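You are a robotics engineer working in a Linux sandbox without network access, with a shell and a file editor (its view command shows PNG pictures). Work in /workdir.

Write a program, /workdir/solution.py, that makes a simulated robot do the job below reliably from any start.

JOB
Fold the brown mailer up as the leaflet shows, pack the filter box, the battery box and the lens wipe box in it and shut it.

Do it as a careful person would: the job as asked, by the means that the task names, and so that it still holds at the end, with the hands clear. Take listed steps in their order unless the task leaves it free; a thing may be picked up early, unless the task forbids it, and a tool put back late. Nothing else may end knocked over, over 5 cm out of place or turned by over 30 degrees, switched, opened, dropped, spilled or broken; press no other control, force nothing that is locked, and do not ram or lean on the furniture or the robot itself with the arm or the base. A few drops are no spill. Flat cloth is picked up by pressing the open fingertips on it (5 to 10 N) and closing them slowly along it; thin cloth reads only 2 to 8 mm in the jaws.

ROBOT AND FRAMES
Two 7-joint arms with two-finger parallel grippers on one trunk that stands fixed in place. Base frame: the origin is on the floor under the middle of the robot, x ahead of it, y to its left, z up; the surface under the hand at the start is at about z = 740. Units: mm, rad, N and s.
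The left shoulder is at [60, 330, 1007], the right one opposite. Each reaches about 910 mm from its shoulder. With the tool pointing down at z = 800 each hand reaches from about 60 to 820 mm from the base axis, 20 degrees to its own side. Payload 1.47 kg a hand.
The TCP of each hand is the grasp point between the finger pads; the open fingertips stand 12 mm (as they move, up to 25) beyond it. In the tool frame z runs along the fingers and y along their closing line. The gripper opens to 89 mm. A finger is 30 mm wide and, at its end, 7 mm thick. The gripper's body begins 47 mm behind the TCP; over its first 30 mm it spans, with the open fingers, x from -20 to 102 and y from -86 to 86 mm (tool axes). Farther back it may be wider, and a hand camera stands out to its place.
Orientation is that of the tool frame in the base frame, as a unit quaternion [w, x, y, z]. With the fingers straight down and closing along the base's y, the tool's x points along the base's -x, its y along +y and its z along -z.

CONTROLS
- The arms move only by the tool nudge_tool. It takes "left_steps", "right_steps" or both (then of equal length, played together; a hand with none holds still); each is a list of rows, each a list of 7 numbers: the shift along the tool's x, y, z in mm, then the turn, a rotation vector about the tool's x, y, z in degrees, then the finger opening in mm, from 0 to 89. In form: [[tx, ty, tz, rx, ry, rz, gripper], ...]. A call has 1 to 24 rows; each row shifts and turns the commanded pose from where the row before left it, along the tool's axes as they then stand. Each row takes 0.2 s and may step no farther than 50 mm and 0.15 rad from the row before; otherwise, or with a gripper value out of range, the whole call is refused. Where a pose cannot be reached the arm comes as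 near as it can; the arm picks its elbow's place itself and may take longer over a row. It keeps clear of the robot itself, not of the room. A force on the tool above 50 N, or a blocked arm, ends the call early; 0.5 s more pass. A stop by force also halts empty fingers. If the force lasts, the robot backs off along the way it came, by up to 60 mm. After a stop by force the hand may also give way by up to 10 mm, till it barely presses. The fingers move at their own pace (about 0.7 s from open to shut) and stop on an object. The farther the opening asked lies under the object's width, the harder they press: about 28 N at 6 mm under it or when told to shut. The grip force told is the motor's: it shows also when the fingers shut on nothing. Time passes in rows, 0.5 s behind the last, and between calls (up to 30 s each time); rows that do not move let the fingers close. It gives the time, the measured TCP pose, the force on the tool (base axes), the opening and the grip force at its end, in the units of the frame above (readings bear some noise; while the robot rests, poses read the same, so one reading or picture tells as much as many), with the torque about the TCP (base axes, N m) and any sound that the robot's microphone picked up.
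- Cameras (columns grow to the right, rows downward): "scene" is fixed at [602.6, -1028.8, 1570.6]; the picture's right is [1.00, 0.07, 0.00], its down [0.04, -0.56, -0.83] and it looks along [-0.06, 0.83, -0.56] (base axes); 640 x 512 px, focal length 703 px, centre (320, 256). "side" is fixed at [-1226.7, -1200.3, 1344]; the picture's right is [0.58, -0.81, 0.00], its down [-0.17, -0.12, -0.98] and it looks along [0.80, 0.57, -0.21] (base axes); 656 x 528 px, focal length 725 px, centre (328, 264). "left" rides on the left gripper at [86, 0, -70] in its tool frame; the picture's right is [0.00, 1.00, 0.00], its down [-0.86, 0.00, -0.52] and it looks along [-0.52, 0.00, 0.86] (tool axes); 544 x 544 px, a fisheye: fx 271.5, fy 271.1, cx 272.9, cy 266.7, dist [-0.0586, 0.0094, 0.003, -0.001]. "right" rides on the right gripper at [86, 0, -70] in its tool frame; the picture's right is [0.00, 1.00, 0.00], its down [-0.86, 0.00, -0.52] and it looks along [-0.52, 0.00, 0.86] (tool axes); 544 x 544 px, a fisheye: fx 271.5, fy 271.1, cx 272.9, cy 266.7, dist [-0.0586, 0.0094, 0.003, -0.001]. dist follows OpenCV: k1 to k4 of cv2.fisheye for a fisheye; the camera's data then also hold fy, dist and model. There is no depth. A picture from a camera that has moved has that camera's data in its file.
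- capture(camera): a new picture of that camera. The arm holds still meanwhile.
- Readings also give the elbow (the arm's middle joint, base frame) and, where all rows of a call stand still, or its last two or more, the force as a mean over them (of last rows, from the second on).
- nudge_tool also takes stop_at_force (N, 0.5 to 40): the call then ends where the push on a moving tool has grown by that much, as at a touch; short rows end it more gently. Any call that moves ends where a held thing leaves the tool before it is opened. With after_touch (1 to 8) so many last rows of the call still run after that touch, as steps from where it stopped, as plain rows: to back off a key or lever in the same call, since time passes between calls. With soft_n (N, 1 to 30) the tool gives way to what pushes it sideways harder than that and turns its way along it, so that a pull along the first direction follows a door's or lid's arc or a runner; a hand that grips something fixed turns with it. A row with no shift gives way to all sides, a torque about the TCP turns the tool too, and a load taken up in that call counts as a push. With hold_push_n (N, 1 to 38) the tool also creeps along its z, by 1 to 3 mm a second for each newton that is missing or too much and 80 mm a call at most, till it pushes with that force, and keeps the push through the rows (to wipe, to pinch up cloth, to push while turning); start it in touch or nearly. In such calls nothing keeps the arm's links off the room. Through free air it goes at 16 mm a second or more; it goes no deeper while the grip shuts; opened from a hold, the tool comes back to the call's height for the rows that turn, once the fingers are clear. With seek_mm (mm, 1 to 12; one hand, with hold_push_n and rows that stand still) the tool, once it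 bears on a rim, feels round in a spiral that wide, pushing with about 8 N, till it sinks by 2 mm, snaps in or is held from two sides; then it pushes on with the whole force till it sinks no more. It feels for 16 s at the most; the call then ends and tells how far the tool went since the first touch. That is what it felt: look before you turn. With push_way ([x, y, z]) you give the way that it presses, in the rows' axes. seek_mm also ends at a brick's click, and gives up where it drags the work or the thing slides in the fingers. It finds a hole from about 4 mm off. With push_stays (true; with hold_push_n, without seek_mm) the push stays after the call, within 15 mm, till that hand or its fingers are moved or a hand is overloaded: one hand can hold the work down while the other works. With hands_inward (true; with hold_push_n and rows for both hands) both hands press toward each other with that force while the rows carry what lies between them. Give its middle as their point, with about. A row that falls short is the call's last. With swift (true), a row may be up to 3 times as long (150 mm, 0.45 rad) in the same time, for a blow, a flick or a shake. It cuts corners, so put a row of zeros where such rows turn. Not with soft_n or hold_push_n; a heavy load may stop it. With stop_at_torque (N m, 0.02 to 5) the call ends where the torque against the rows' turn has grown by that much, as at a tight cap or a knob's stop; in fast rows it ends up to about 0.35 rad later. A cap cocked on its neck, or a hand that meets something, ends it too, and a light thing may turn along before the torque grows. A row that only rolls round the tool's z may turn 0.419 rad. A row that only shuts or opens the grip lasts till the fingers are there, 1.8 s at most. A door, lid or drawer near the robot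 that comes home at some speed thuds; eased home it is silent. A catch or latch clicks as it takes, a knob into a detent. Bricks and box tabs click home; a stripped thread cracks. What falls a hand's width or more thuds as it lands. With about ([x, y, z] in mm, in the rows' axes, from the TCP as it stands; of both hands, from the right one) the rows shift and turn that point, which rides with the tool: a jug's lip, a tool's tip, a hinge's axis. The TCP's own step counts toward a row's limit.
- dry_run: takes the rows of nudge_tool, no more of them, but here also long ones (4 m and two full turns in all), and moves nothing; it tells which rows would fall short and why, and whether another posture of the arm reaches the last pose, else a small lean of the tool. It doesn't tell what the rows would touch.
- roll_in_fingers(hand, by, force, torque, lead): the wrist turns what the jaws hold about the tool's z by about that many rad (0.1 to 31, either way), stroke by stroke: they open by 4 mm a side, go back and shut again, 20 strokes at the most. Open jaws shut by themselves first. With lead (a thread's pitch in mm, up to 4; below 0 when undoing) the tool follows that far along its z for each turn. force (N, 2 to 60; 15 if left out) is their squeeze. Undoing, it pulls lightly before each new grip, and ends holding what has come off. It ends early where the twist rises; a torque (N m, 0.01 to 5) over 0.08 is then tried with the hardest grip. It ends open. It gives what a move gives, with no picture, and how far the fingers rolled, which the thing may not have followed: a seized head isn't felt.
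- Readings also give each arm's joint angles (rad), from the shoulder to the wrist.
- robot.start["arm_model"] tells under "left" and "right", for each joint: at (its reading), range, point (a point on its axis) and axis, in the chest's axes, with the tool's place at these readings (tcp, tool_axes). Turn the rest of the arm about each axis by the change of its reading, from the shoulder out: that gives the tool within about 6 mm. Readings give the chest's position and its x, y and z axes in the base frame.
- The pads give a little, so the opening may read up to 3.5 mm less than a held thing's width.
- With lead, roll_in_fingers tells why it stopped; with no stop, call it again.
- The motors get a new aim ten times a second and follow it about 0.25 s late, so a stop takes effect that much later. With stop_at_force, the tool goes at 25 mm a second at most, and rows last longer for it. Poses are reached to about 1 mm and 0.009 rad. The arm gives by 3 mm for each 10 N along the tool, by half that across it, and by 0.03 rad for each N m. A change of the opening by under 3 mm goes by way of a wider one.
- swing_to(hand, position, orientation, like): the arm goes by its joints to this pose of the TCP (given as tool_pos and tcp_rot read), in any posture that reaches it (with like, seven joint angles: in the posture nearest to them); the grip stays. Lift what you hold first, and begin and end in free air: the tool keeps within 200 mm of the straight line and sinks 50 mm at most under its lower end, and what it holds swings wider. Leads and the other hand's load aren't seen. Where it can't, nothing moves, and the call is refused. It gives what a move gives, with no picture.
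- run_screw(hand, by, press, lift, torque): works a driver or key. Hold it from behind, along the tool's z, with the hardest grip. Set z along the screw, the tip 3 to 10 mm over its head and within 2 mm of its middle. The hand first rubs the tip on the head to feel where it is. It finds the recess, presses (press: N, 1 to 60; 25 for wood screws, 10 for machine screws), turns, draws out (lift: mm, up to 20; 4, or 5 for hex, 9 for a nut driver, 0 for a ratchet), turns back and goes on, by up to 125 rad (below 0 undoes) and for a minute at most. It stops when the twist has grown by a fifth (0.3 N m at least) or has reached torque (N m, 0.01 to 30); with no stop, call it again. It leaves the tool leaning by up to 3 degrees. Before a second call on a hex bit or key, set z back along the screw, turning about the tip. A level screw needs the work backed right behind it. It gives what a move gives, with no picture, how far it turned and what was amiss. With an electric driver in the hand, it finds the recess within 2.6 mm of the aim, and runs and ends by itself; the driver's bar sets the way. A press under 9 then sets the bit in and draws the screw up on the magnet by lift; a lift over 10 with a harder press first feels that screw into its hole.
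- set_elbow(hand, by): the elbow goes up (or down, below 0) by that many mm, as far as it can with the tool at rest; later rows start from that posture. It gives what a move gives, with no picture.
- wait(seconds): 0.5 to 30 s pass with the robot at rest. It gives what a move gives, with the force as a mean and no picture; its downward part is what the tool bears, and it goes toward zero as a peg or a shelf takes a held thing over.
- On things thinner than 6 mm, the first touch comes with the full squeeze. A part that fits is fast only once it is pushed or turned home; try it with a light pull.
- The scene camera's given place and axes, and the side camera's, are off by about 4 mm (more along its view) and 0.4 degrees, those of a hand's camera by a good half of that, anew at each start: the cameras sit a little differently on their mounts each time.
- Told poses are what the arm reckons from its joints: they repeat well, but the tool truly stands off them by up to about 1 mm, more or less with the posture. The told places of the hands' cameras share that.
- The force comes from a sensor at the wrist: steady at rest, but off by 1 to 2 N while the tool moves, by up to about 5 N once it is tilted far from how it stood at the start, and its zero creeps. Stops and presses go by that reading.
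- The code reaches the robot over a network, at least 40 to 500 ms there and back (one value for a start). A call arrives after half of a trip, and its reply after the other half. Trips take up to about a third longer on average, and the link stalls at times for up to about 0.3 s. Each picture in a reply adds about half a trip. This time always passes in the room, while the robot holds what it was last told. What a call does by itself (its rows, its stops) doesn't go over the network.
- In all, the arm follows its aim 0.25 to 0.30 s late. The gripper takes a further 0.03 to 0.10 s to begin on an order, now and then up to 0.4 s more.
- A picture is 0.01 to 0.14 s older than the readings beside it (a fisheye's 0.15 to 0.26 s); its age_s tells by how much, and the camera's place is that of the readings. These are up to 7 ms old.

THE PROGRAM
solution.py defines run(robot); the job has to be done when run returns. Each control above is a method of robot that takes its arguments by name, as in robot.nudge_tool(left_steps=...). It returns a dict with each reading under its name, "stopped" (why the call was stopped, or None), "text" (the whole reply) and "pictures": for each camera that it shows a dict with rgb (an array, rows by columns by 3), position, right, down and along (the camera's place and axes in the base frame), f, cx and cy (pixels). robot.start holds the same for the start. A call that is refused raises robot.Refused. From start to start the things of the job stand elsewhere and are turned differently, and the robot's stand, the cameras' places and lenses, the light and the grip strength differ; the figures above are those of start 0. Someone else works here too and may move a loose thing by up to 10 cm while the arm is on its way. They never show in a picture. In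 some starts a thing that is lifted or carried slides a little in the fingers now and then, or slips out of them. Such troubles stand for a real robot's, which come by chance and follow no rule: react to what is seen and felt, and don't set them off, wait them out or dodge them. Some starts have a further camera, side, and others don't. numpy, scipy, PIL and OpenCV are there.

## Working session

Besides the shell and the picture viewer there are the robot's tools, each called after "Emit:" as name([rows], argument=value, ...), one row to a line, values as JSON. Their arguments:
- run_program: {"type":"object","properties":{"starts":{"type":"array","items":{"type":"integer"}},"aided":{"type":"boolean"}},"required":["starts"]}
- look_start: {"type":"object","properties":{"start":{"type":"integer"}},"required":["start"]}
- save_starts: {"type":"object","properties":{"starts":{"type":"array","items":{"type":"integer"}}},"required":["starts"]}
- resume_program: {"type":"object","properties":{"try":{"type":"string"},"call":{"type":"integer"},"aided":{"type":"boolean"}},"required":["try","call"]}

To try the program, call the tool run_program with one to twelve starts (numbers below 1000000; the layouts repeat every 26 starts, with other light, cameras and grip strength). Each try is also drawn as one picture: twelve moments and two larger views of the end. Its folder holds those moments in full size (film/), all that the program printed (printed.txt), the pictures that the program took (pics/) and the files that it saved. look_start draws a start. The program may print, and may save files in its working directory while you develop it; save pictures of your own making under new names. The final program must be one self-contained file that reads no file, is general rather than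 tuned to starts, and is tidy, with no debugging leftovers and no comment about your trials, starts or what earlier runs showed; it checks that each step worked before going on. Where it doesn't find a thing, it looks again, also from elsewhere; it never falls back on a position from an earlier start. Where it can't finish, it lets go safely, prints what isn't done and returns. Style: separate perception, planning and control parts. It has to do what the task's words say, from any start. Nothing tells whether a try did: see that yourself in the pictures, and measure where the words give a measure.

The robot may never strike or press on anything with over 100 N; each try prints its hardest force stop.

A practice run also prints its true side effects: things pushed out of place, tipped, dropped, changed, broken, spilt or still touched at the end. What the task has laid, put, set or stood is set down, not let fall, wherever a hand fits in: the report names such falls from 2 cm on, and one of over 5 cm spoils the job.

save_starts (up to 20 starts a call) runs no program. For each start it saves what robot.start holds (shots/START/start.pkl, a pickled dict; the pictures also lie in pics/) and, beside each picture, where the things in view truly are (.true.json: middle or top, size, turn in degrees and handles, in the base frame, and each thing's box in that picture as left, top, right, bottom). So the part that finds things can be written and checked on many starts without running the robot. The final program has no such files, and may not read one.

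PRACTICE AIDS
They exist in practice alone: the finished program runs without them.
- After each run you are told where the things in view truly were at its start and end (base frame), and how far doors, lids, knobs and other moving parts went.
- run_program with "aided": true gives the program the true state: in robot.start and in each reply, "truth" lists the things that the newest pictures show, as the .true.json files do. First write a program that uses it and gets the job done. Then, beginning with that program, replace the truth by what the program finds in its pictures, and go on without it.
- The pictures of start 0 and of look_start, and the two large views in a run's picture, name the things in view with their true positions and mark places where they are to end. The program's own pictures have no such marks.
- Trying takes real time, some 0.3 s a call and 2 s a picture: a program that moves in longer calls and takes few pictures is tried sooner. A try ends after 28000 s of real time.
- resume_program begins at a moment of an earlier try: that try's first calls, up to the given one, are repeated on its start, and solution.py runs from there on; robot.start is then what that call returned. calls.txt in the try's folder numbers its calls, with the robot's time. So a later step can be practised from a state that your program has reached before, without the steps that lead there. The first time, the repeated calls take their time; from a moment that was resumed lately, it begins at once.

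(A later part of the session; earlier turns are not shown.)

```bash
cd /workdir && cat src/c_see.py src/e_control.py
```

```text
# ---------------------------------------------------------------------------
# Perception
# ---------------------------------------------------------------------------

MAILER = "mailer"
# Weights of red, green and blue that bring a thing out against the table.
TINTS = {MAILER: (1.0, 0.0, -1.0), "lens wipe box": (1.0, -1.0, 0.0),
         "battery box": (-1.0, 0.0, 1.0), "filter box": (-1.0, 1.0, 0.0)}
CAMERA_PLAY = vec(2.5, 2.5, 4.0, 0.25, 0.25, 0.25)
GRAIN = 4.0
LEFT_LIMIT = 420.0


class Area(namedtuple("Area", "x0 x1 y0 y1")):
    """A level rectangle; its maps have a row for each x and a column for each y."""

    def points(self, z=TABLE_TOP, step=GRAIN):
        x, y = np.meshgrid(np.arange(self.x0, self.x1, step), np.arange(self.y0, self.y1, step), indexing="ij")
        return np.dstack([x, y, np.full(x.shape, z)])

    def look_up(self, image, points):
        cells = np.round((points[..., :2] - (self.x0, self.y0)) / GRAIN).astype(int)
        cells = np.clip(cells, 0, np.array(image.shape) - 1)
        return image[cells[..., 0], cells[..., 1]]

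    def drawn(self, outlines):
        """A map that is 1 inside these polygons."""
        image = np.zeros(self.points().shape[:2], np.float32)
        for outline in outlines:
            cells = (np.asarray(outline)[:, 1::-1] - (self.y0, self.x0)) / GRAIN
            cv2.fillPoly(image, [np.round(16 * cells).astype(np.int32)], 1.0, shift=4)
        return image


TABLE = Area(120.0, 1080.0, -720.0, 720.0)


class Lens:
    """Where a hand camera stands and how it draws."""

    def __init__(self, picture):
        self.place = np.array(picture["position"], float)
        self.axes = np.array([picture["right"], picture["down"], picture["along"]], float)
        self.focal = vec(picture["f"], picture.get("fy", picture["f"]))
        self.centre = vec(picture["cx"], picture["cy"])
        self.bend = [*picture["dist"][::-1], 1.0] if picture.get("model") == "fisheye" else None

    def project(self, points, error):
        """Pixels of points, for a camera that sits askew by error (a shift in mm, a turn in degrees)."""
        seen = (points - self.place) @ self.axes.T
        seen = seen + error[:3] + np.cross(np.radians(error[3:]), seen)
        off_axis = np.hypot(seen[..., 0], seen[..., 1]) + 1e-9
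        angle = np.minimum(np.arctan2(off_axis, seen[..., 2]), 1.5)
        radius = np.tan(angle) if self.bend is None else angle * np.polyval(self.bend, angle ** 2)
        return self.centre + self.focal * seen[..., :2] * (radius / off_axis)[..., None]


def sample(image, pixels):
    pixels = np.asarray(pixels, np.float32)
    return cv2.remap(image, pixels[..., 0], pixels[..., 1], cv2.INTER_LINEAR)


class View:
    """A picture from a hand with open fingers, its colours given as multiples of the table's."""

    def __init__(self, picture, error):
        self.lens, self.error = Lens(picture), error
        rgb = np.asarray(picture["rgb"], np.float32) + 2.0
        across, down = np.moveaxis((np.dstack(np.indices(rgb.shape[:2])[::-1]) - self.lens.centre) / self.lens.focal, 2, 0)
        fingers = (down > 0.14) & (np.abs(across) > 0.27) | (down > 0.5)
        self.clear = ((np.hypot(across, down) < 1.02) & ~fingers).astype(np.float32)
        spots = self.project(Area(200, 950, -560, 460).points(step=10))
        colours = sample(rgb, spots)[sample(self.clear, spots) > 0.99]
        self.rgb = rgb / np.median(colours[colours[:, 2] >= np.percentile(colours[:, 2], 65)], axis=0)

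    def project(self, points):
        return self.lens.project(points, self.error)

    def past(self, parts):
        """The view without what these parts hide."""
        view = copy.copy(self)
        view.clear = self.clear * (1 - cv2.dilate(silhouette(self, parts), np.ones((3, 3), np.uint8)))
        return view

    def tint(self, thing):
        return cv2.GaussianBlur(self.rgb @ np.float32(TINTS[thing]), (0, 0), 0.7)

    def mask(self, thing):
        """The pixels that have a thing's colour."""
        rgb = cv2.GaussianBlur(self.rgb, (0, 0), 0.9)
        red, green, blue = np.moveaxis(np.log(rgb), 2, 0)
        found = {MAILER: (red - blue > 0.25) & (green - blue > 0.4 * (red - blue)) & (red > green),
                 "lens wipe box": (red - green > 0.45) & (green - blue < 0.3 * (red - blue)),
                 "battery box": (blue - red > 0.4) & (blue > green),
                 "filter box": (green - red > 0.25) & (green > blue)}[thing]
        return (found & (rgb.max(axis=2) > 0.2)).astype(np.float32)


def top_view(views, layer, z=TABLE_TOP):
    """A layer of the views laid on a level plane, and where any of them sees that plane."""
    points, total, weight = TABLE.points(z), 0.0, 0.0
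    for view in views:
        pixels = view.project(points)
        nearness = (300 / np.linalg.norm(points - view.lens.place, axis=2)) ** 6 * (sample(view.clear, pixels) > 0.99)
        total, weight = total + nearness * sample(layer(view), pixels), weight + nearness
    return (total / (weight + 1e-12)).astype(np.float32), weight > 0


class Prism:
    """A flat part: its faces, and points along its edges with the ways that those run."""

    def __init__(self, outline, height, spacing):
        def line(a, b):
            return np.linspace(a, b, max(2, round(np.linalg.norm(b - a) / spacing) + 1))
        corners = [vec(*corner, 0) for corner in outline]
        low = [line(a, b) for a, b in zip(corners, corners[1:] + corners[:1])]
        high = [edge + height * Z for edge in low]
        posts = [line(corner, corner + height * Z) for corner in corners] if height > spacing else []
        self.faces = [np.vstack(low), np.vstack(high)] + [np.vstack([a, b[::-1]]) for a, b in zip(low, high)]
        self.points = np.vstack([(edge[1:] + edge[:-1]) / 2 for edge in low + high + posts])
        self.ways = np.vstack([[unit(edge[1] - edge[0])] * (len(edge) - 1) for edge in low + high + posts])


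PANEL_PRISMS = {name: Prism(panel[3], CARD, 6.0) for name, panel in PANELS.items()}


def rectangle(width, length):
    return [(-width / 2, -length / 2), (width / 2, -length / 2), (width / 2, length / 2), (-width / 2, length / 2)]


def mailer_parts(frame, folds):
    return [(prism, frame @ panel_pose(name, folds)) for name, prism in PANEL_PRISMS.items()]


def silhouette(view, parts, zoom=1):
    image = np.zeros(zoom * np.array(view.clear.shape), np.float32)
    for prism, place in parts:
        pixels = (view.project(carry(place, np.vstack(prism.faces))) + 0.5) * zoom - 0.5
        for face in np.split(np.round(16 * pixels).astype(np.int32), np.cumsum([len(f) for f in prism.faces[:-1]])):
            cv2.fillPoly(image, [face], 1.0, shift=4)
    return image


Edges = namedtuple("Edges", "part point normal found sought")


def find_edges(view, tint, parts, reach):
    """Looks across the parts' outline, this many pixels either way, for where their tint ends."""
    zoom = 3
    cover = silhouette(view, parts, zoom)
    part = np.concatenate([[i] * len(prism.points) for i, (prism, _) in enumerate(parts)])
    point = np.vstack([prism.points for prism, _ in parts])
    pixels = view.project(np.vstack([carry(place, prism.points) for prism, place in parts]))
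    along = view.project(np.vstack([carry(place, prism.points + prism.ways) for prism, place in parts])) - pixels
    along /= np.linalg.norm(along, axis=1, keepdims=True) + 1e-9
    normal = along[:, ::-1] * (1, -1)

    def across(offsets):
        return pixels[:, None] + normal[:, None] * np.asarray(offsets)[:, None]

    def covered(offsets):
        return sample(cover, (across(offsets) + 0.5) * zoom - 0.5)
    normal *= np.where(covered([1.5]) > covered([-1.5]), -1.0, 1.0)
    offsets = np.arange(-reach - 2.5, reach + 2.6, 0.5)
    outline = (covered([0.6, 2, 4]).max(axis=1) < 0.5) & (covered([-1.5, -3]).min(axis=1) > 0.5)
    outline &= sample(view.clear, across(offsets[[0, -1]])).min(axis=1) > 0.99
    profile = sum(sample(tint, across(offsets) + k * along[:, None]) for k in (-1.5, 0, 1.5)) / 3
    fall = profile[:, :-4] - profile[:, 4:]
    best = 3 + np.argmax(fall[:, 3:-3], axis=1)
    near = np.maximum(np.take_along_axis(fall, best[:, None] + np.arange(-3, 4), axis=1), 1e-6) ** 2
    offset = offsets[best + 2] + 0.5 * (near @ np.arange(-3, 4)) / near.sum(axis=1)
    inside, outside = np.take_along_axis(profile, best[:, None] + (-2, 6), axis=1).T
    good = outline & (inside - outside > 0.06) & (outside < 0.55 * inside)
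    return Edges(part[good], point[good], normal[good], (pixels + normal * offset[:, None])[good], int(outline.sum()))


Fit = namedtuple("Fit", "values share count")


def fit_outline(views, thing, build, guess, spread, reaches=(18, 11, 6, 4, 4), calibrate=False):
    """Adjusts the values that build(values) makes a thing's parts of, until its outline meets the pictures.

    The outline is sought within each of the reaches in turn. With calibrate, the errors of the views' cameras are adjusted as well. The share tells how much of the
    outline was then found in its place."""
    errors = list({id(view.error): view.error for view in views}.values()) if calibrate else []
    prior = np.concatenate([guess, [0.0], *[np.zeros(6)] * len(errors)])
    spreads = np.concatenate([spread, [0.5], *[CAMERA_PLAY] * len(errors)])
    state = np.concatenate([guess, [0.0], *errors])
    tints, count = [view.tint(thing) for view in views], len(guess)

    def misses(state, found):
        for k, error in enumerate(errors):
            error[:] = state[count + 1 + 6 * k:][:6]
        places = np.array([place for _, place in build(state[:count])])
        gaps = []
        for view, edges in zip(views, found):
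            points = np.einsum("nij,nj->ni", places[edges.part, :3, :3], edges.point) + places[edges.part, :3, 3]
            gaps.append(np.sum((view.project(points) - edges.found) * edges.normal, axis=1) + state[count])
        return np.concatenate(gaps)
    for reach in reaches:
        parts = build(state[:count])
        scales = [view.lens.focal[0] / np.linalg.norm(parts[0][1][:3, 3] - view.lens.place) for view in views]
        found = [find_edges(view, tint, parts, max(2, round(reach * scale))) for view, tint, scale in zip(views, tints, scales)]
        for _ in range(4):
            gaps = misses(state, found)
            slopes = np.column_stack([(misses(state + 0.01 * k, found) - gaps) / 0.01 for k in np.eye(len(state))])
            trust = 1 / (1 + (gaps / max(0.5, 0.25 * reach * max(scales))) ** 2)
            state = state - np.linalg.solve(slopes.T @ (trust[:, None] * slopes) + np.diag(spreads ** -2.0),
                                            slopes.T @ (trust * gaps) + (state - prior) / spreads ** 2)
    met = int(np.sum(np.abs(misses(state, found)) < 1.5))
    return Fit(state[:count], met / max(1, sum(edges.sought for edges in found)), met)


def on_table(x, y, yaw):
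    return flat_pose(x, y, yaw, TABLE_TOP)


def fit_mailer(views, frame, folds, loose=(), **options):
    """The mailer's frame and folds near the given ones, and the fit. Only the loose creases are measured."""
    def read(values):
        return on_table(*values[:3]), {**folds, **dict(zip(loose, values[3:]))}
    guess = [*frame[:2, 3], yaw_of(frame), *(folds.get(name, 0.0) for name in loose)]
    fit = fit_outline(views, MAILER, lambda values: mailer_parts(*read(values)), guess,
                      [30, 30, 15] + [8] * len(loose), **options)
    return (*read(fit.values), fit)


def mismatch(views, masks, parts):
    return sum(float(np.sum(view.clear * np.abs(silhouette(view, parts) - mask))) for view, mask in zip(views, masks))


def shift_search(views, masks, frame, folds):
    """The frame near this one in which the mailer best covers what is brown."""
    points = np.vstack([carry(place, prism.points[::7]) for prism, place in mailer_parts(np.eye(4), folds)])
    frames = [frame @ flat_pose(x, y, turn, 0) for x in range(-135, 136, 15) for y in range(-135, 136, 15)
              for turn in range(-32, 33, 8)]
    placed = np.array([carry(m, points) for m in frames])
    scores = sum(sample(view.clear * (2 * mask - 1), view.project(placed)).sum(axis=1) for view, mask in zip(views, masks))
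    return min((frames[i] for i in np.argsort(-scores)[:30]), key=lambda m: mismatch(views, masks, mailer_parts(m, folds)))


def measure_mailer(views, frame, before, expected):
    """The mailer's frame and folds after a step that was to bring some creases to the expected angles. Or None."""
    masks = [view.mask(MAILER) for view in views]
    for moved in (False, True):
        folds = {**before, **expected}
        guess = shift_search(views, masks, frame, folds) if moved else frame
        guess, folds, fit = fit_mailer(views, guess, folds, list(folds))
        for name in expected:
            unbent = before.get(name, 0.0)
            options = [{**folds, name: angle} for angle in (folds[name], (folds[name] + unbent) / 2, unbent)]
            costs = [mismatch(views, masks, mailer_parts(guess, option)) for option in options]
            if min(costs) < costs[0] - 120:
                guess, folds, fit = fit_mailer(views, guess, options[int(np.argmin(costs))], list(folds))
        if fit.share > 0.8 and fit.count > 100:
            return guess, folds
    return None


def find_blank(views):
    """The frame of the flat blank, or None. Fitting its outline also tells how the cameras sit."""
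    brown, seen = top_view(views, lambda view: view.mask(MAILER))
    patch, best = Area(-328, 329, -328, 329), (-math.inf,)
    for turn in range(0, 360, 4):
        inside = patch.drawn([carry(on_table(0, 0, turn), prism.faces[0]) for prism in PANEL_PRISMS.values()])
        pattern = 2 * inside - cv2.dilate(inside, np.ones((7, 7), np.uint8))
        score = cv2.filter2D((2 * brown - 1) * seen, -1, pattern, borderType=cv2.BORDER_CONSTANT)
        row, column = np.unravel_index(np.argmax(score), score.shape)
        best = max(best, (float(score[row, column]), TABLE.x0 + GRAIN * row, TABLE.y0 + GRAIN * column, turn))
    frame, _, fit = fit_mailer(views, on_table(*best[1:]), {}, calibrate=True)
    return frame if fit.share > 0.6 and fit.count > 150 else None


Lying = namedtuple("Lying", "frame size share")


def find_item(views, name, floor=TABLE_TOP, wholly=True):
    """How an item lies on a level at that height, or None. It may lie on any of its faces."""
    flat, best = ITEMS[name], None
    colour, _ = top_view(views, lambda view: view.mask(name), floor + 0.7 * flat.height)
    amount = cv2.boxFilter(colour, -1, (19, 19), normalize=False) * GRAIN ** 2
    points = TABLE.points()[..., :2]
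    spots = points[(colour > 0.4) & (np.linalg.norm(points - points[amount >= 0.95 * amount.max()].mean(axis=0), axis=2) < 62)]
    if amount.max() < 300 or len(spots) < 10:
        return None
    middle, _, turn = cv2.minAreaRect(np.float32(spots))
    for size in (flat, Item(flat.height, flat.length, flat.width), Item(flat.height, flat.width, flat.length)):
        prism = Prism(rectangle(size.width, size.length), size.height, 3.0)

        def build(values):
            return [(prism, flat_pose(*values, floor))]
        for more in (0, 90, 45, 135):
            fit = fit_outline(views, name, build, [*middle, turn + more], [30, 30, 30], (14, 9, 5, 3, 2))
            share = fit.share - 0.15 * (size != flat)
            if best is None or share > best.share:
                shapes = [silhouette(view, build(fit.values)) > 0 for view in views]
                if not wholly or any(shape.any() and view.clear[shape].mean() > 0.97 for view, shape in zip(views, shapes)):
                    best = Lying(flat_pose(*fit.values, floor), size, share)
            if more and best and best.share > 0.7:
                return best
    return best if best and best.share > 0.5 else None


Room = namedtuple("Room", "edge within leaflet")


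def distances(mask):
    """How far each cell of a map is from the nearest one that is set."""
    return GRAIN * cv2.distanceTransform((mask < 0.5).astype(np.uint8), cv2.DIST_L2, 5)


def straight_edges(colour, usable):
    """The rows of a map along which its colour changes from one row to the next."""
    change = np.linalg.norm(np.roll(colour, 1, axis=0) - np.roll(colour, -1, axis=0), axis=2)
    line = vec(*(np.median(row[use]) if use.sum() > 35 else 0.0 for row, use in zip(change, usable)))
    return np.flatnonzero((line > 0.1) & (line >= np.roll(line, 1)) & (line >= np.roll(line, -1)))


def find_room(views, blank):
    """The table's front edge, and maps of how far a place is within the table and from the leaflet. Or None."""
    (red, seen), (green, _), (blue, _) = (top_view(views, lambda view: np.log(view.rgb[..., k])) for k in range(3))
    colour = cv2.GaussianBlur(np.dstack([green, 3 * (red - blue), 3 * (red - green)]), (0, 0), 1.0)
    x, y, _ = np.moveaxis(TABLE.points(), 2, 0)
    from_blank = distances(TABLE.drawn([carry(blank, prism.faces[0]) for prism in PANEL_PRISMS.values()]))
    usable = (from_blank > 16) & (distances(~seen) > 12)
    fronts = x[straight_edges(colour, usable & (y > -450) & (y < 300) & (x < 560)), 0]
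    if not len(fronts):
        return None
    edge = float(fronts.max())
    ends = y[0, straight_edges(colour.transpose(1, 0, 2), (usable & (x > edge + 20) & (y < -440)).T)]
    brown = top_view(views, lambda view: view.mask(MAILER))[0] * ((from_blank > 12) & (x > edge + 300) & (y > -150))
    drawings = cv2.morphologyEx((brown > 0.5).astype(np.uint8), cv2.MORPH_OPEN, np.ones((3, 3), np.uint8)) > 0
    leaflet = np.zeros(seen.shape, np.float32)
    if drawings.any():
        spots = np.column_stack([x[drawings], y[drawings]])
        leaflet = TABLE.drawn([cv2.convexHull(np.float32(np.vstack([spots, spots + (400, 0), spots + (0, 400)])))[:, 0]])
    table = seen & (x > edge) & (y > ends.max(initial=TABLE.y0)) & (y < LEFT_LIMIT)
    return Room(edge, distances(~table), np.minimum(distances(leaflet), 1000.0) - 30.0)
# ---------------------------------------------------------------------------
# Control
# ---------------------------------------------------------------------------

SLIPPED = "left the tool"


class Body:
    """The two arms: their readings, and moves given as tool poses in the base frame."""

    def __init__(self, robot):
        self.robot = robot
        self.reading = robot.start
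        self.clicks = 0
        self.pressed = {}
        self.arms = {hand: Arm(robot.start, hand) for hand in HANDS}
        self.aim = {hand: self.pose(hand) for hand in HANDS}
        self.opening = {hand: min(OPEN, self.width(hand)) for hand in HANDS}

    def pose(self, hand):
        w, x, y, z = self.reading[hand + "_tcp_rot"]
        return pose(self.reading[hand + "_tool_pos"], Rotation.from_quat([x, y, z, w]).as_matrix())

    def joints(self, hand):
        return np.array(self.reading[hand + "_joint angles"], float)

    def force(self, hand):
        return np.array(self.reading[hand + "_force"], float)

    def width(self, hand):
        return float(self.reading[hand + "_width"])

    def holding(self, hand):
        """Whether the fingers have stopped on something thicker than card."""
        return self.width(hand) > max(14.0, self.opening[hand] + 2.0)

    def picture(self, hand):
        return self.robot.capture(camera=hand)["pictures"][hand]

    def call(self, control, **arguments):
        try:
            self.reading = getattr(self.robot, control)(**arguments)
        except self.robot.Refused as refusal:
            self.aim = {hand: self.pose(hand) for hand in HANDS}
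            raise Trouble(f"{control} was refused: {refusal}") from None
        self.clicks += str(self.reading.get("heard") or "").count("click")

    def wait(self, seconds):
        self.call("wait", seconds=seconds)

    def rows(self, paths, step, turn):
        """Cuts the paths (hand: [(pose, opening), ...]) into rows that are played together."""
        rows = {hand: [] for hand in paths}
        for stops in zip(*paths.values()):
            gaps = [apart(self.aim[hand], goal) for hand, (goal, _) in zip(paths, stops)]
            count = max(1, math.ceil(max(max(d / step, a / turn) for d, a in gaps) - 1e-6))
            for hand, (goal, opening) in zip(paths, stops):
                begin = self.aim[hand]
                if opening is not None:
                    self.opening[hand] = float(min(OPEN, max(0.0, opening)))
                for i in range(1, count + 1):
                    now = blend(begin, goal, i / count)
                    change = inverse(self.aim[hand]) @ now
                    rows[hand].append([*map(float, change[:3, 3]),
                                       *map(float, np.degrees(rotvec(change[:3, :3]))), self.opening[hand]])
                    self.aim[hand] = now
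        return rows

    def move(self, paths, step=40.0, turn=8.0, **options):
        """Plays the paths. Returns why the move was stopped, or None."""
        rows = self.rows(paths, step, turn)
        count = len(next(iter(rows.values())))
        size = math.ceil(count / math.ceil(count / 24))
        for first in range(0, count, size):
            steps = {hand + "_steps": rows[hand][first:first + size] for hand in rows}
            self.call("nudge_tool", **steps, **options)
            if self.reading["stopped"]:
                break
        if self.reading["stopped"] or "hold_push_n" in options:
            for hand in paths:
                self.aim[hand] = self.pose(hand)
        return self.reading["stopped"]

    def go(self, hand, path, **options):
        """A move of one hand that is not meant to be stopped."""
        self.together({hand: path}, **options)

    def together(self, paths, **options):
        stopped = self.move(paths, **options)
        if stopped:
            raise Trouble(f"a move was stopped: {stopped}")

    def work(self, hand, path, **options):
        """A move in which card may come and go between the fingers."""
        for stop in path:
            for _ in range(4):
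                stopped = self.move({hand: [stop]}, **options)
                if not stopped:
                    break
                if SLIPPED not in stopped:
                    raise Trouble(f"a move was stopped: {stopped}")

    def touch(self, hand, goal, force=3.0, step=2.0):
        """Moves toward a pose until the hand feels something. Tells whether it did."""
        return bool(self.move({hand: [(goal, None)]}, step=step, stop_at_force=force))

    def grip(self, hand, opening):
        self.work(hand, [(self.aim[hand], opening)])

    def pinch(self, *hands):
        """Shuts the fingers on card by stages, for a snap would jerk the whole mailer."""
        self.together({hand: [(self.aim[hand], opening) for opening in (30, 20, 12, 6, 0)] for hand in hands})

    def settle(self, hand):
        """Lets the tool give way until it sits square on what it grips."""
        self.move({hand: [(self.aim[hand], None)] * 10}, soft_n=3)
        self.aim[hand] = self.pose(hand)

    def load(self, hand, force, free, floor):
        """Steps straight down until the tool bears this much more than when free, or gets as low as floor."""
        for _ in range(24):
            push = self.force(hand) - free
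            if push[2] > force - 1.5 or self.pose(hand)[2, 3] < floor:
                break
            step = 0.35 * push * (1, 1, 0) - min(4.0, 0.5 * (force - push[2])) * Z
            self.work(hand, [(shifted(self.aim[hand], step), None)], step=2)
            self.note("load", self.width(hand), self.force(hand) - free, self.pose(hand)[2, 3] - 740)

    def press(self, hand, force):
        """From a touch, presses straight down and keeps it up. The arm would give outward under the load."""
        inward = unit((self.arms[hand].points[0] - self.aim[hand][:3, 3]) * (1, 1, 0))
        self.pressed[hand] = force * (0.27 * inward - 0.5 * Z)
        self.go(hand, [(shifted(self.aim[hand], self.pressed[hand]), None)], step=3)
        self.bear_down(hand, force, 4, push_stays=True)

    def unpress(self, hand):
        if hand in self.pressed:
            self.work(hand, [(shifted(self.aim[hand], -self.pressed.pop(hand)), None)], step=3)

    def bear_down(self, hand, force, rows, **options):
        self.move({hand: [(self.aim[hand], None)] * rows}, hold_push_n=force,
                push_way=[float(v) for v in -self.aim[hand][2, :3]], **options)

    def swing(self, hand, goal, joints):
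        if joints is None:
            raise Trouble(f"the {hand} arm does not reach so far")
        turn = np.roll(Rotation.from_matrix(goal[:3, :3]).as_quat(), 1)
        self.call("swing_to", hand=hand, position=goal[:3, 3].tolist(), orientation=turn.tolist(), like=joints.tolist())
        self.aim[hand] = self.pose(hand)
        if self.reading["stopped"]:
            raise Trouble(f"a swing was stopped: {self.reading['stopped']}")

    def stand(self, hand, goal):
        """Swings a hand to a pose in free air, unless it is there."""
        distance, angle = apart(self.aim[hand], goal)
        if distance > 25 or angle > 10:
            self.swing(hand, goal, best_posture(self.arms[hand], self.joints(hand), [goal])[0])

    def stand_both(self, goals):
        """Stands both hands, in the order in which they are not in each other's way."""
        first, second = sorted(HANDS, key=lambda hand: SIDE[hand] * (goals[hand][1, 3] - self.aim[hand][1, 3]))
        try:
            self.stand(first, goals[first])
        except Trouble:
            first, second = second, first
            self.stand(first, goals[first])
        self.stand(second, goals[second])

    def open_wide(self, hands):
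        hands = [hand for hand in hands if self.width(hand) < OPEN - 5]
        if hands:
            self.move({hand: [(self.aim[hand], OPEN)] for hand in hands})
```

```bash
cd /workdir && cat src/d_plan.py
```

```text
# ---------------------------------------------------------------------------
# Planning
# ---------------------------------------------------------------------------
# A path is a list of (tool pose, opening). Paths for the mailer are in the mailer's frame.

CRUISE = 330.0
ELBOW_LIMIT, WRIST_LIMIT = 345.0, 385.0
ELBOW_HEIGHT, WRIST_HEIGHT = TABLE_TOP + 360, TABLE_TOP + 100
NIMBLE = 60.0


def tool_pose(tip, back, camera, opening=0.0):
    """The tool with the middle between its fingertips at tip and its body toward back."""
    z = -unit(back)
    x = unit(camera - z * (camera @ z))
    return pose(tip - z * tip_reach(opening), np.column_stack([x, np.cross(z, x), z]))


def shifted(m, shift):
    return pose(m[:3, 3] + shift, m[:3, :3])


def resting(m):
    """The pose raised until the corners of the shut fingertips are as high as their middle was."""
    return shifted(m, (15 * abs(m[2, 0]) + 5 * abs(m[2, 1])) * Z)


def drawn_back(m, distance):
    return shifted(m, -distance * m[:3, 2])


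def upright(m, height):
    """The pose over this one at that height, with the tool pointing down."""
    axis = np.cross(m[:3, 2], -Z)
    lean = math.degrees(math.atan2(np.linalg.norm(axis), -m[2, 2]))
    turn = spin(unit(axis), lean) if lean > 1e-3 else np.eye(3)
    return pose((m[0, 3], m[1, 3], height), turn @ m[:3, :3])


def overhead(arm, m):
    """The pose from which a hand goes down to this one: high up, upright and well within reach."""
    away = (m[:3, 3] - arm.points[0]) * (1, 1, 0)
    return upright(shifted(m, -max(0.0, 1 - 620 / np.linalg.norm(away)) * away), TABLE_TOP + CRUISE)


def steps_along(poses, step=60.0, turn=15.0):
    dense = [poses[0]]
    for goal in poses[1:]:
        begin = dense[-1]
        distance, angle = apart(begin, goal)
        count = round(max(distance / step, angle / turn))
        dense += [blend(begin, goal, i / count) for i in range(1, count + 1)]
    return dense


def toward_wall(tool, links):
    """How far an arm with its tool and its joints at these places comes too near to the wall on the left."""
    return max(0.0, links[2:4, 1].max() - ELBOW_LIMIT, links[4:, 1].max() - max(WRIST_LIMIT, tool[1, 3] + 10))


def strain(arm, joints, poses, enough=math.inf):
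    """How badly an arm that starts at these joint angles would follow the poses."""
    worst = 0.0
    for goal in poses:
        after, miss = arm.solve(goal, joints, 12)
        margin = np.minimum(after - arm.low, arm.high - after).min()
        tool, links, jac = arm.reach(after)
        worst = max(worst, miss + 10 * max(0.0, 0.3 - margin) + 0.05 * toward_wall(tool, links)
                    + 0.02 * max(0.0, ELBOW_HEIGHT - links[3, 2]) + 0.1 * max(0.0, WRIST_HEIGHT - links[4, 2])
                    + 4 * max(0.0, np.abs(after - joints).max() - 0.4)
                    + 0.08 * max(0.0, NIMBLE - np.linalg.svd(jac, compute_uv=False)[-1])
                    + 0.2 * abs(after[2]) + 0.2 * max(0.0, abs(after[4]) - 1.5))
        if worst >= enough:
            break
        joints = after
    return worst


def swing_strain(arm, begin, end):
    """How badly an arm would swing from some joint angles to others. One that dips is taken by a detour."""
    tools, links, _ = zip(*(arm.forward(joints) for joints in np.linspace(begin, end, 7)))
    heights, nearness = [tool[2, 3] for tool in tools], list(map(toward_wall, tools, links))
    return (0.03 * (max(nearness) - nearness[0])
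            + 0.005 * max(0.0, min(heights[0], heights[-1]) - 40 - min(heights)))


def best_posture(arm, now, poses):
    """Joint angles at the first pose that are easily got to from now and suit the rest, and their strain."""
    poses, tried, best, cost = steps_along(poses), [], None, math.inf
    away = poses[0][:3, 3] - arm.points[0]
    seeds = [[math.atan2(away[1], away[0]) - twist, lean, twist, 1.9, *wrist, roll]
             for lean, twist in ((0.5, 0.0), (0.5, -0.5), (0.5, 0.5), (0.5, -1.0), (0.5, 1.0), (-0.5, 0.7), (-0.5, -0.7))
             for wrist in ((0.0, 1.3), (1.5, -0.8), (-1.5, -0.8)) for roll in (-2.0, 0.0, 2.0)]
    for seed in [now] + seeds:
        joints, miss = arm.solve(poses[0], seed, 25)
        if miss < 1.0 and all(np.abs(joints - known).max() > 0.15 for known in tried):
            tried.append(joints)
            effort = swing_strain(arm, now, joints)
            effort += strain(arm, joints, poses, cost - effort)
            if effort < cost:
                best, cost = joints, effort
    return best, cost


def lookout(hand, x, middle, out, outward):
    """A hand upright over the table, this far to its side of the middle, looking outward or inward."""
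    side = -SIDE[hand] * Y
    return tool_pose(vec(x, middle, TABLE_TOP + CRUISE - 20) + out * side, Z, -side if outward else side, OPEN)


# The blank is slid between two shut fingertips that stand in opposite inside corners of its outline.
CAGES = [(vec(side * 159.5, 77.5, 0), vec(-side * 159.5, -77.5, 0)) for side in (1, -1)]
CAGES += [(vec(side * 95.0, 252.0, 0), vec(-side * 159.5, -77.5, 0)) for side in (1, -1)]
BLANK = np.vstack([prism.faces[0][::3] for prism in PANEL_PRISMS.values()])
# What the hands need beside the blank while they fold it.
ELBOW_ROOM = np.vstack([Area(150, 331, -130, 131).points(0, 20).reshape(-1, 3),
                        Area(-290, -189, -60, 61).points(0, 20).reshape(-1, 3)])
ITEM_RADIUS = 42.0
REACH = 700.0


def spread_out(places, points):
    """Points of the blank, for each of its places (x, y, yaw)."""
    turns = np.exp(1j * np.radians(places[:, 2:]))
    flat = (points[:, 0] + 1j * points[:, 1]) * turns + places[:, :1] + 1j * places[:, 1:2]
    return np.dstack([flat.real, flat.imag])


def place_of(frame):
    return vec(*frame[:2, 3], yaw_of(frame))


def nearest(points, item):
    return np.linalg.norm(points - item.frame[:2, 3], axis=-1).min() - ITEM_RADIUS


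def work_place(room, items):
    """Where to fold the blank: square before the robot, on the table and clear of the leaflet."""
    def cost(place):
        crowded = max(0.0, 25 - TABLE.look_up(room.leaflet, spread_out(place[None], BLANK)).min())
        needed = spread_out(place[None], np.vstack([BLANK, ELBOW_ROOM]))
        return (20 * crowded + abs(place[0] - 500) + abs(place[1] + 20)
                + 25 * sum(nearest(needed, item) < 15 for item in items.values()))
    closest = max(465.0, room.edge + 108)
    return min((vec(x, y, -90) for x in np.arange(closest, max(closest, 530) + 1, 10) for y in range(-120, 11, 10)), key=cost)


def cage_slack(room, shoulders, places, cage):
    """For each step from one of the blank's places to the next, the margin by which both hands can stand in these corners."""
    tips = spread_out(places, np.array(cage))
    tips = np.take_along_axis(tips, np.argsort(-tips[:, :, 1:], axis=1), axis=1)
    span = tips[:, 0] - tips[:, 1]
    slack = np.min([(2.3 * span[:, 1] - np.abs(span[:, 0])) / 4, tips[..., 0].min(axis=1) - room.edge - 6,
                    REACH + 15 - np.linalg.norm(tips - shoulders, axis=2).max(axis=1),
                    TABLE.look_up(room.leaflet, tips).min(axis=1) - 35], axis=0)
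    return np.minimum(slack[:-1], slack[1:])


def between(stops):
    """Places of the blank at short steps through these ones."""
    places = [stops[0][None]]
    for begin, end in zip(stops, stops[1:]):
        count = math.ceil(max(np.linalg.norm((end - begin)[:2]) / 15, abs(end - begin)[2] / 4))
        places.append(np.linspace(begin, end, count + 1)[1:])
    return np.vstack(places)


def slide_route(room, shoulders, begin, goal, items):
    """The blank's places on its way to the goal."""
    turn = wrap(goal[2] - begin[2])
    first = spread_out(begin[None], BLANK)[0]
    margin = min(15.0, TABLE.look_up(room.leaflet, first).min() - 3)

    def cost(places):
        swept = spread_out(places, BLANK)
        middle = spread_out(places, vec(0, 45, 0)[None])[:, 0]
        slack = np.max([cage_slack(room, shoulders, places, cage) for cage in CAGES], axis=0)
        faults = (max(0.0, margin - TABLE.look_up(room.leaflet, swept).min())
                  + max(0.0, swept[..., 1].max() - max(LEFT_LIMIT, first[:, 1].max()))
                  + max(0.0, min(220.0, first[:, 0].min()) - swept[..., 0].min())
                  + max(0.0, room.edge + 50 - middle[:, 0].min())
                  + 30 * np.sum(slack < 0))
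        return (20 * faults + len(places) + np.sum(np.maximum(0, 15 - slack))
                + 15 * sum(nearest(swept, item) < 12 for item in items.values()))
    end = vec(*goal[:2], begin[2] + turn)
    routes = [between([begin, end])]
    for x in np.arange(room.edge + 80, 661, 20):
        for y in range(-220, 161, 30):
            routes += [between([begin, vec(x, y, begin[2] + early * turn), vec(x, y, end[2] - early * turn), end])
                       for early in (0.0, 0.5)]
    return min(routes, key=cost)


def first_stretch(room, shoulders, route):
    """The corners by which the blank is taken first, and the part of the route up to where others take over."""
    slacks = np.array([cage_slack(room, shoulders, route, cage) for cage in CAGES])
    runs = [int(np.argmin(np.r_[slack > 0, False])) for slack in slacks]
    best = int(np.argmax(runs))
    steps = runs[best]
    if 0 < steps < len(route) - 1:
        onward = np.delete(slacks, best, axis=0).max(axis=0)
        steps = max(range(1, steps + 1), key=lambda k: min(onward[k:steps + 1].min(), 12.0) + 0.5 * k)
    return CAGES[best], route[:steps + 1]


def caging_path(corner, camera, route, height):
    """A shut finger closes in on a corner of the blank, goes along with it and leaves it."""
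    def at(place, play):
        return on_table(*place) @ tool_pose(corner + np.sign(corner) * play + height * Z, Z, camera), 0.0
    return [at(route[0], 10.0)] + [at(place, 2.0) for place in route] + [at(route[-1], 8.0)]


def needed_space(route):
    return np.vstack([spread_out(route, np.vstack([BLANK, *(1.1 * np.array(cage) for cage in CAGES[:2])])).reshape(-1, 2),
                      spread_out(route[-1:], ELBOW_ROOM)[0]])


def spare_place(room, shoulder, needed, item, others):
    """A place for an item that is in the way, or None."""
    taken = np.zeros(room.within.shape, np.float32)
    taken[tuple(np.clip(np.round((needed - (TABLE.x0, TABLE.y0)) / GRAIN).astype(int), 0, np.array(taken.shape) - 1).T)] = 1
    points = TABLE.points()[..., :2]
    reach = np.linalg.norm(points - shoulder, axis=2)
    cost = (np.linalg.norm(points - item.frame[:2, 3], axis=2) + 10 * np.maximum(0, ITEM_RADIUS + 40 - distances(taken))
            + 10 * np.maximum(0, 90 - room.leaflet) + 3 * np.maximum(0, reach - 600))
    good = (distances(taken) > ITEM_RADIUS + 22) & (room.within > 45) & (reach > 280) & (reach < REACH - 20)
    for other in others:
        good &= np.linalg.norm(points - other.frame[:2, 3], axis=2) > 105
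    return points[good][np.argmin(cost[good])] if good.any() else None


class Crease:
    """A crease seen along its axis: places and tool poses at a radius and an angle from it."""

    def __init__(self, name, folds=None, along=0.0):
        self.name = name
        parent, point, axis, outline = PANELS[name]
        out = np.cross(Z, axis)
        self.reach = max((vec(*corner, 0) - vec(*point, 0)) @ out for corner in outline)
        m = panel_pose(parent, folds or {})
        self.point = carry(m, vec(*point, MID) + along * np.abs(axis))
        self.axis, self.out, self.up = (m[:3, :3] @ v for v in (axis, out, Z))

    def heading(self, angle):
        return cos(angle) * self.out + sin(angle) * self.up

    def at(self, radius, angle):
        return self.point + radius * self.heading(angle)

    def tool(self, tip, angle, camera, opening):
        return tool_pose(tip, self.heading(angle), camera, opening), opening

    def finger(self, tip, angle, camera, opening):
        """The tool with the pad of its outer finger ending at tip."""
        return self.tool(tip + self.heading(angle + 90) * opening / 2, angle, camera, opening)


LIFT_OPENING = 40.0
LIFT_LEAN = 82.0
OVERLAP = 19.0


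def lifting_path(crease, camera, drop):
    """Raises a flat panel by the friction of a pad that bears on its edge, and lets it spring back."""
    stops = [(-5, 5), (-5, 15), (-4.5, 30), (-4, 45), (-3.5, 60), (-3, 72), (-2, 55), (10, 42)]
    return [crease.finger(crease.at(crease.reach + r, a) - drop * Z, LIFT_LEAN, camera, LIFT_OPENING)
            for r, a in stops]


def shovel_path(crease, camera, lean):
    """Gets the outer finger under a slightly raised panel and takes it up until both lie parallel."""
    def under(angle, depth, gap):
        edge = crease.at(crease.reach, angle) - gap * crease.heading(lean + 90)
        return crease.finger(edge - depth * crease.heading(lean), lean, camera, LIFT_OPENING)
    return [under(33, -10, 13), under(33, OVERLAP - 3, 11), under(35, OVERLAP, 0),
            under((35 + lean) / 2, OVERLAP, 0), under(lean, OVERLAP, 0)]


def ear_grasp(wall, wall_angle, ear_angle, opening=0.0):
    """The right hand on a wall's right ear, slanted so that it keeps off the table."""
    end, ear = END[wall], f"right {wall} ear"
    flat = tool_pose(vec(EAR_X + 36, end * (FLOOR_Y + 32), MID), vec(cos(29), end * sin(29), 0), end * Y, opening)
    return panel_pose(ear, {wall: wall_angle, ear: ear_angle}) @ flat, opening


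def wall_path(wall):
    """Overbends a wall by its ear, which has to lie flat by the time the wall is upright."""
    up = [(angle, ramp(angle, (0, 90), (60, 0))) for angle in (10, 20, 30, 45, 60, 75, 90, 105, 120, 138)]
    down = [(115, 0), (90, 0), (82, 12)]
    return [ear_grasp(wall, *angles) for angles in up], [ear_grasp(wall, *angles) for angles in down]


def ear_path(hand, wall):
    """Sweeps an ear inward with the shut fingers, low down and from under the lid's wing."""
    mirror = vec(SIDE[hand], END[wall], 1)
    inward = -0.25 if wall == "back" else -0.05
    stops = [((146, 92), (0.75, 0.3)), ((146, 60), (0.8, 0.1)), ((133, 40), (0.75, 0.6 * inward)),
             ((113, 29), (0.55, inward)), ((94, 29), (0.3, inward)), ((80, 41), (0.2, inward))]
    path = [(tool_pose(mirror * (*tip, 20), mirror * (*lean, 1), mirror * X), 0.0) for tip, lean in stops]
    return [(drawn_back(path[0][0], 70), 0.0)] + path, path[-2:-5:-1]


def squaring_path(hand):
    """A finger on the top edge of each ear draws the front and the back wall upright."""
    side = SIDE[hand]
    stops = [(100, 66), (68, 66), (63, 58), (60, 50), (57, 42), (54, 34), (51, 28), (38, 28)]
    return [(tool_pose(vec(side * 98, 0, z), vec(0, -0.06, 1), side * X, opening), opening) for z, opening in stops]


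def roll_folds(hand, outer, top, inner):
    return {f"{hand} outer": outer, f"{hand} top": top, f"{hand} inner": inner}


def inner_grasp(hand, outer, inner, opening=0.0, depth=OVERLAP):
    side = SIDE[hand]
    flat = tool_pose(vec(side * (INNER_END - depth), 0, MID), side * X, Y, opening)
    return panel_pose(f"{hand} inner", roll_folds(hand, outer, 8, inner)) @ flat, opening


def side_path(hand):
    """Stands an outer wall up by its inner wall, which has risen into the fingers as they took it."""
    up = [(15, 54), (30, 41), (45, 28), (60, 16), (72, 7), (82, 0)]
    return ([inner_grasp(hand, *angles, depth=OVERLAP + 7) for angles in stops] for stops in (up, [(65, 14), (48, 28)]))


# The TCP's height when the palm of a straddling hand is just over the wall.
PALM_DOWN = 44.0


def straddle(hand, inner, outer, height, tilt=30.0, drop=0.0):
    """The tool over a side wall: its pads this far out, the inner one this high and the outer one lower by drop.

    It leans to the front, so that its palm can press on the wall."""
    side, opening = SIDE[hand], math.hypot(outer - inner, drop)
    tip = vec(side * (inner + outer) / 2, 12, height - drop / 2 + 15 * sin(tilt))
    back = cos(tilt) * vec(side * drop, 0, outer - inner) / opening - sin(tilt) * Y
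    return tool_pose(tip, back, -Y, opening), opening


def roll_path(hand, folds):
    """One finger pushes the inner wall over, the other backs the outer wall, and they close on both."""
    if folds[f"{hand} top"] + folds[f"{hand} inner"] < 65:
        over = [(228, 288, 135, 0), (228, 288, 85, 0), (150, 210, 85, 0), (100, 160, 88, 10), (62, 125, 86, 20),
                (55, 125, 73), (55.5, 120, 65), (57, 110, 58)]
    else:
        over = [(110, 175, 140, 15, 30), (110, 175, 100, 15, 30), (105, 165, 76, 15, 32), (80, 130, 74, 20, 26),
                (60, 107, 72, 25, 20), (56, 103, 64, 30, 10), (57, 102, 58, 30, 3)]
    over += [(60, 101, 51), (64, 100, 45)]
    down = [(68, 100, 40), (72, 100, 35), (76, 100, 30), (80, 100, 26), (85, 100, 24), (90, 100, 23)]
    return [straddle(hand, *stop) for stop in over], [straddle(hand, *stop) for stop in down]


def unroll_path(hand):
    """Lets a wall that has not locked spring open until it leaves the fingers."""
    stops = [(80, 102, 25), (68, 102, 40), (60, 104, 51), (55, 112, 58), (50, 125, 68), (48, 137, 86)]
    return [straddle(hand, *stop) for stop in stops]


def wall_hold(wall):
    return resting(tool_pose(vec(-20, END[wall] * (FLOOR_Y + 22), CARD), Z, -X))


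def floor_hold(hand):
    side = SIDE[hand]
    return resting(tool_pose(vec(side * 34, -9, CARD), vec(side * sin(5), -0.03, 1), -Y))


def rim_hold(hand):
    """The shut fingers on the back part of a side wall, leaning away from the lid."""
    side = SIDE[hand]
    return tool_pose(vec(side * 108.2, 36, RIM - 2.7), vec(side * sin(18), 0, cos(18)), side * X)


HANDOVER = 46.0


def lid_folds(lid, **more):
    return {"front": 90, "back": 90, "lid": lid, **more}


def wing_grasp(hand, lid, wing, opening=0.0):
    side, name = SIDE[hand], f"{hand} wing"
    flat = tool_pose(vec(side * (WING_X + 30), LID_Y + 85, MID), vec(side * sin(13), cos(13), 0), -side * X, opening)
    return panel_pose(name, {**lid_folds(lid), name: wing}) @ flat, opening


def wing_path(hand, lid, wing):
    """Turns a wing in, and lowers the lid by it until the side wall keeps it in."""
    grasp, opening = wing_grasp(hand, lid, wing, 44)
    stops = [(0, 15), (0, 30), (0, 45), (0, 60), (0, 75), (0, 88), (0, 98), (10, 98), (20, 98), (30, 97), (38, 94), (HANDOVER, 89)]
    return ([(drawn_back(grasp, 50), opening), (grasp, opening)],
            [wing_grasp(hand, lowered, max(wing, turned)) for lowered, turned in stops])


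def tuck_grasp(hand, lid, tuck, opening=0.0):
    side = SIDE[hand]
    flat = tool_pose(vec(side * 66, TUCK_Y + 40, MID), side * X, -Y, opening)
    return panel_pose("tuck", lid_folds(lid, tuck=tuck)) @ flat, opening


def tuck_path(hand, lid, tuck):
    """Takes the tuck flap from the side, sets the lid's crease by it and then bends it down."""
    grasp, opening = tuck_grasp(hand, lid, tuck, 50)
    lower = [(55, 0), (65, 0), (75, 0), (84, 0)]
    bend = [(74, 10), (65, 25), (58, 40), (54, 55), (52, 70), (52, 81)]
    return ([(drawn_back(grasp, 90), opening), (grasp, opening)],
            *([tuck_grasp(hand, *stop) for stop in stops] for stops in (lower, bend, [(54, 52)])))


def corner_grasp(hand, lid, tuck, on_lid, on_tuck, off=0.0):
    """One fingertip on the lid and one on the tuck flap, this far from the crease between them."""
    folds = lid_folds(lid, tuck=tuck)
    rear = carry(panel_pose("lid", folds), vec(0, TUCK_Y - on_lid, -off))
    front = carry(panel_pose("tuck", folds), vec(0, TUCK_Y + on_tuck, -off))
    opening = float(np.linalg.norm(front - rear))
    return tool_pose((rear + front) / 2, np.cross(front - rear, X), SIDE[hand] * X, opening), opening


def closing_path(hand):
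    """Lowers the lid while the tuck flap is bent in far enough to pass behind the front wall."""
    stops = [(48, 45, 20, 48, 8), (56, 50, 26, 47), (56, 68, 40, 44), (56, 84, 52, 40), (56, 100, 55, 37),
             (57, 114, 55, 33), (64, 114, 55, 33), (72, 113, 55, 27), (78, 90, 52, 16), (84, 50, 48, 8), (89, 0, 45, -8)]
    return [corner_grasp(hand, *stop) for stop in stops]


def clamp_path(wall):
    """The shut fingers come down outside the front or the back wall and close in until it stands upright."""
    end = END[wall]
    stops = [(20, 130), (20, 50), (-5, 50), (8, 50), (20, 130), (20, 260)]
    return [(tool_pose(vec(0, end * (FLOOR_Y + MID + 15 + gap), z), vec(0, -0.2 * (wall == "front"), 1), end * Y), 0.0)
            for gap, z in stops]


# Where each item is set down in the mailer, where it is then pushed to, and how it is gripped.
# The square one goes in last, between the others, held by its front end, where the fingers have room.
Slot = namedtuple("Slot", "x y pushed_to grip_at tilt")
SLOTS = {"lens wipe box": Slot(14, 19, 54.5, 0, 13), "battery box": Slot(-26, 21, -56.5, 0, 13),
         "filter box": Slot(-2, -11, None, -22, 0)}
SKIM, CARRY = 38.0, 84.0


def slot_between(slot, neighbours):
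    """The slot fitted to the items (size, x, y) on either side: as far from the tuck flap as the fingers can go."""
    sides = [x - math.copysign(size.width / 2, x) for size, x, _ in neighbours]
    front = min(y - size.length / 2 for size, _, y in neighbours)
    return slot._replace(x=float(np.clip(np.mean(sides), -10, 10)), y=float(np.clip(front - 18 - slot.grip_at, -16, -6)))


def item_grasp(size, grip_at, tilt):
    """The tool in an item's frame."""
    tip = vec(0, grip_at, max(3.8, size.height - 20) + 15 * abs(sin(tilt)))
    return tool_pose(tip, vec(0, -sin(tilt), cos(tilt)), -Y, size.width)


def ways_round(item):
    """The item as it is seen from each side from which it can be taken across its narrow width."""
    turns = range(0, 360, 90 if item.size.width == item.size.length else 180)
    return [item.frame @ pose(rotation=spin(Z, turn)) for turn in turns]


def aside_path(item, place, yaw):
    """An item's poses to another place on the table, where it lies along that heading."""
    there = on_table(*place, yaw_of(item) + wrap(yaw - yaw_of(item), 180))
    return [item, shifted(item, SKIM * Z), shifted(there, SKIM * Z), there]


def staging_place(room, frame, side, others):
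    """A place beside the folded mailer from which an item is easily put in."""
    places = [carry(frame, vec(side * x, y, 0))[:2] for x in (230, 290, 350) for y in (-20, 30, -60, 90)]
    return max(places, key=lambda place: min([TABLE.look_up(room.within, place) + 5, 55.0]
                                             + [nearest(place, other) for other in others]))


def carrying_path(frame, slot, item):
    """An item's poses from where it lies, round the upright lid and over the wall, to its slot.

    It turns so that the hand's camera never points at the arm's own shoulder, where the wrist's range ends."""
    x, y, yaw = place_of(inverse(frame) @ item)
    side = math.copysign(1.0, x)
    yaw = -side * ((50 - side * yaw) % 360 - 50)
    beside, ready = side * max(260.0, abs(x)), -side * 35
    stops = [(x, y, yaw, 0), (x, y, yaw, SKIM), (beside, y, yaw, SKIM), (beside, (y - 25) / 2, (yaw + ready) / 2, SKIM),
             (beside, -25, ready, SKIM), (side * 180, -25, ready, SKIM), (side * 160, -25, ready, CARRY),
             (slot.x, slot.y, 0, CARRY), (slot.x, slot.y, 0, CARD)]
    return [frame @ flat_pose(*stop) for stop in stops]


# Points on the gripper, its camera and the wrist, in the tool's frame.
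HAND = np.array([(x, y, z) for x, width, z in ((0, 55, 0), (0, 86, -45), (104, 16, -62), (114, 16, -88), (-58, 17, -95),
                                               (42, 0, -200), (-42, 0, -200), (0, 42, -200)) for y in (-width, width)], float)


def crowding(room, tools, frame=None):
    """How far a hand at these poses comes too near to the leaflet, or to the raised lid of a mailer at frame."""
    points = np.vstack([carry(tool, HAND) for tool in steps_along(tools, 25.0)])
    leaning = 0.3 * (points[:, 2] - TABLE_TOP)
    worst = max(0.0, 10 - (TABLE.look_up(room.leaflet, points) + leaning).min())
    if frame is not None:
        x, y, z = carry(inverse(frame), points).T
        worst = max(worst, np.min([WING_END + 15 - np.abs(x), 25 - np.abs(y - FLOOR_Y), 260 - z], axis=0).max())
    return worst


def pushing_path(slot, size, x, y, beyond=0.0):
    """The shut fingers slide an item from where it lies in the mailer to the mailer's side."""
    side = math.copysign(1.0, slot.pushed_to)
    behind = side * (size.width / 2 + finger_thickness(size.height - 12))

    def at(middle, z):
        return resting(tool_pose(vec(middle - behind, min(y, slot.y), z), vec(0, -sin(slot.tilt), cos(slot.tilt)), -Y)), 0.0
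    low, end = CARD + 8, slot.pushed_to + side * beyond
    return ([at(x - 7 * side, CARD + 42)], at(x - 7 * side, low)[0], [at(end, low)],
            [at(end - 8 * side, low), at(end - 8 * side, CARRY)])


def drawing_path(slot, size, x):
    """The fingers take an item that lies at the front wall by its front end, and slide it toward the lid."""
    def at(y, z):
        return pose((x, y, z)) @ item_grasp(size, 0, 0)
    front, back, opening = 19 - FLOOR_Y, slot.y + slot.grip_at, size.width + 14
    return [(at(front, 2 * CARRY), opening), (at(front, CARD + 30), opening)], at(front, CARD), [(at(back, CARD), None)]
```

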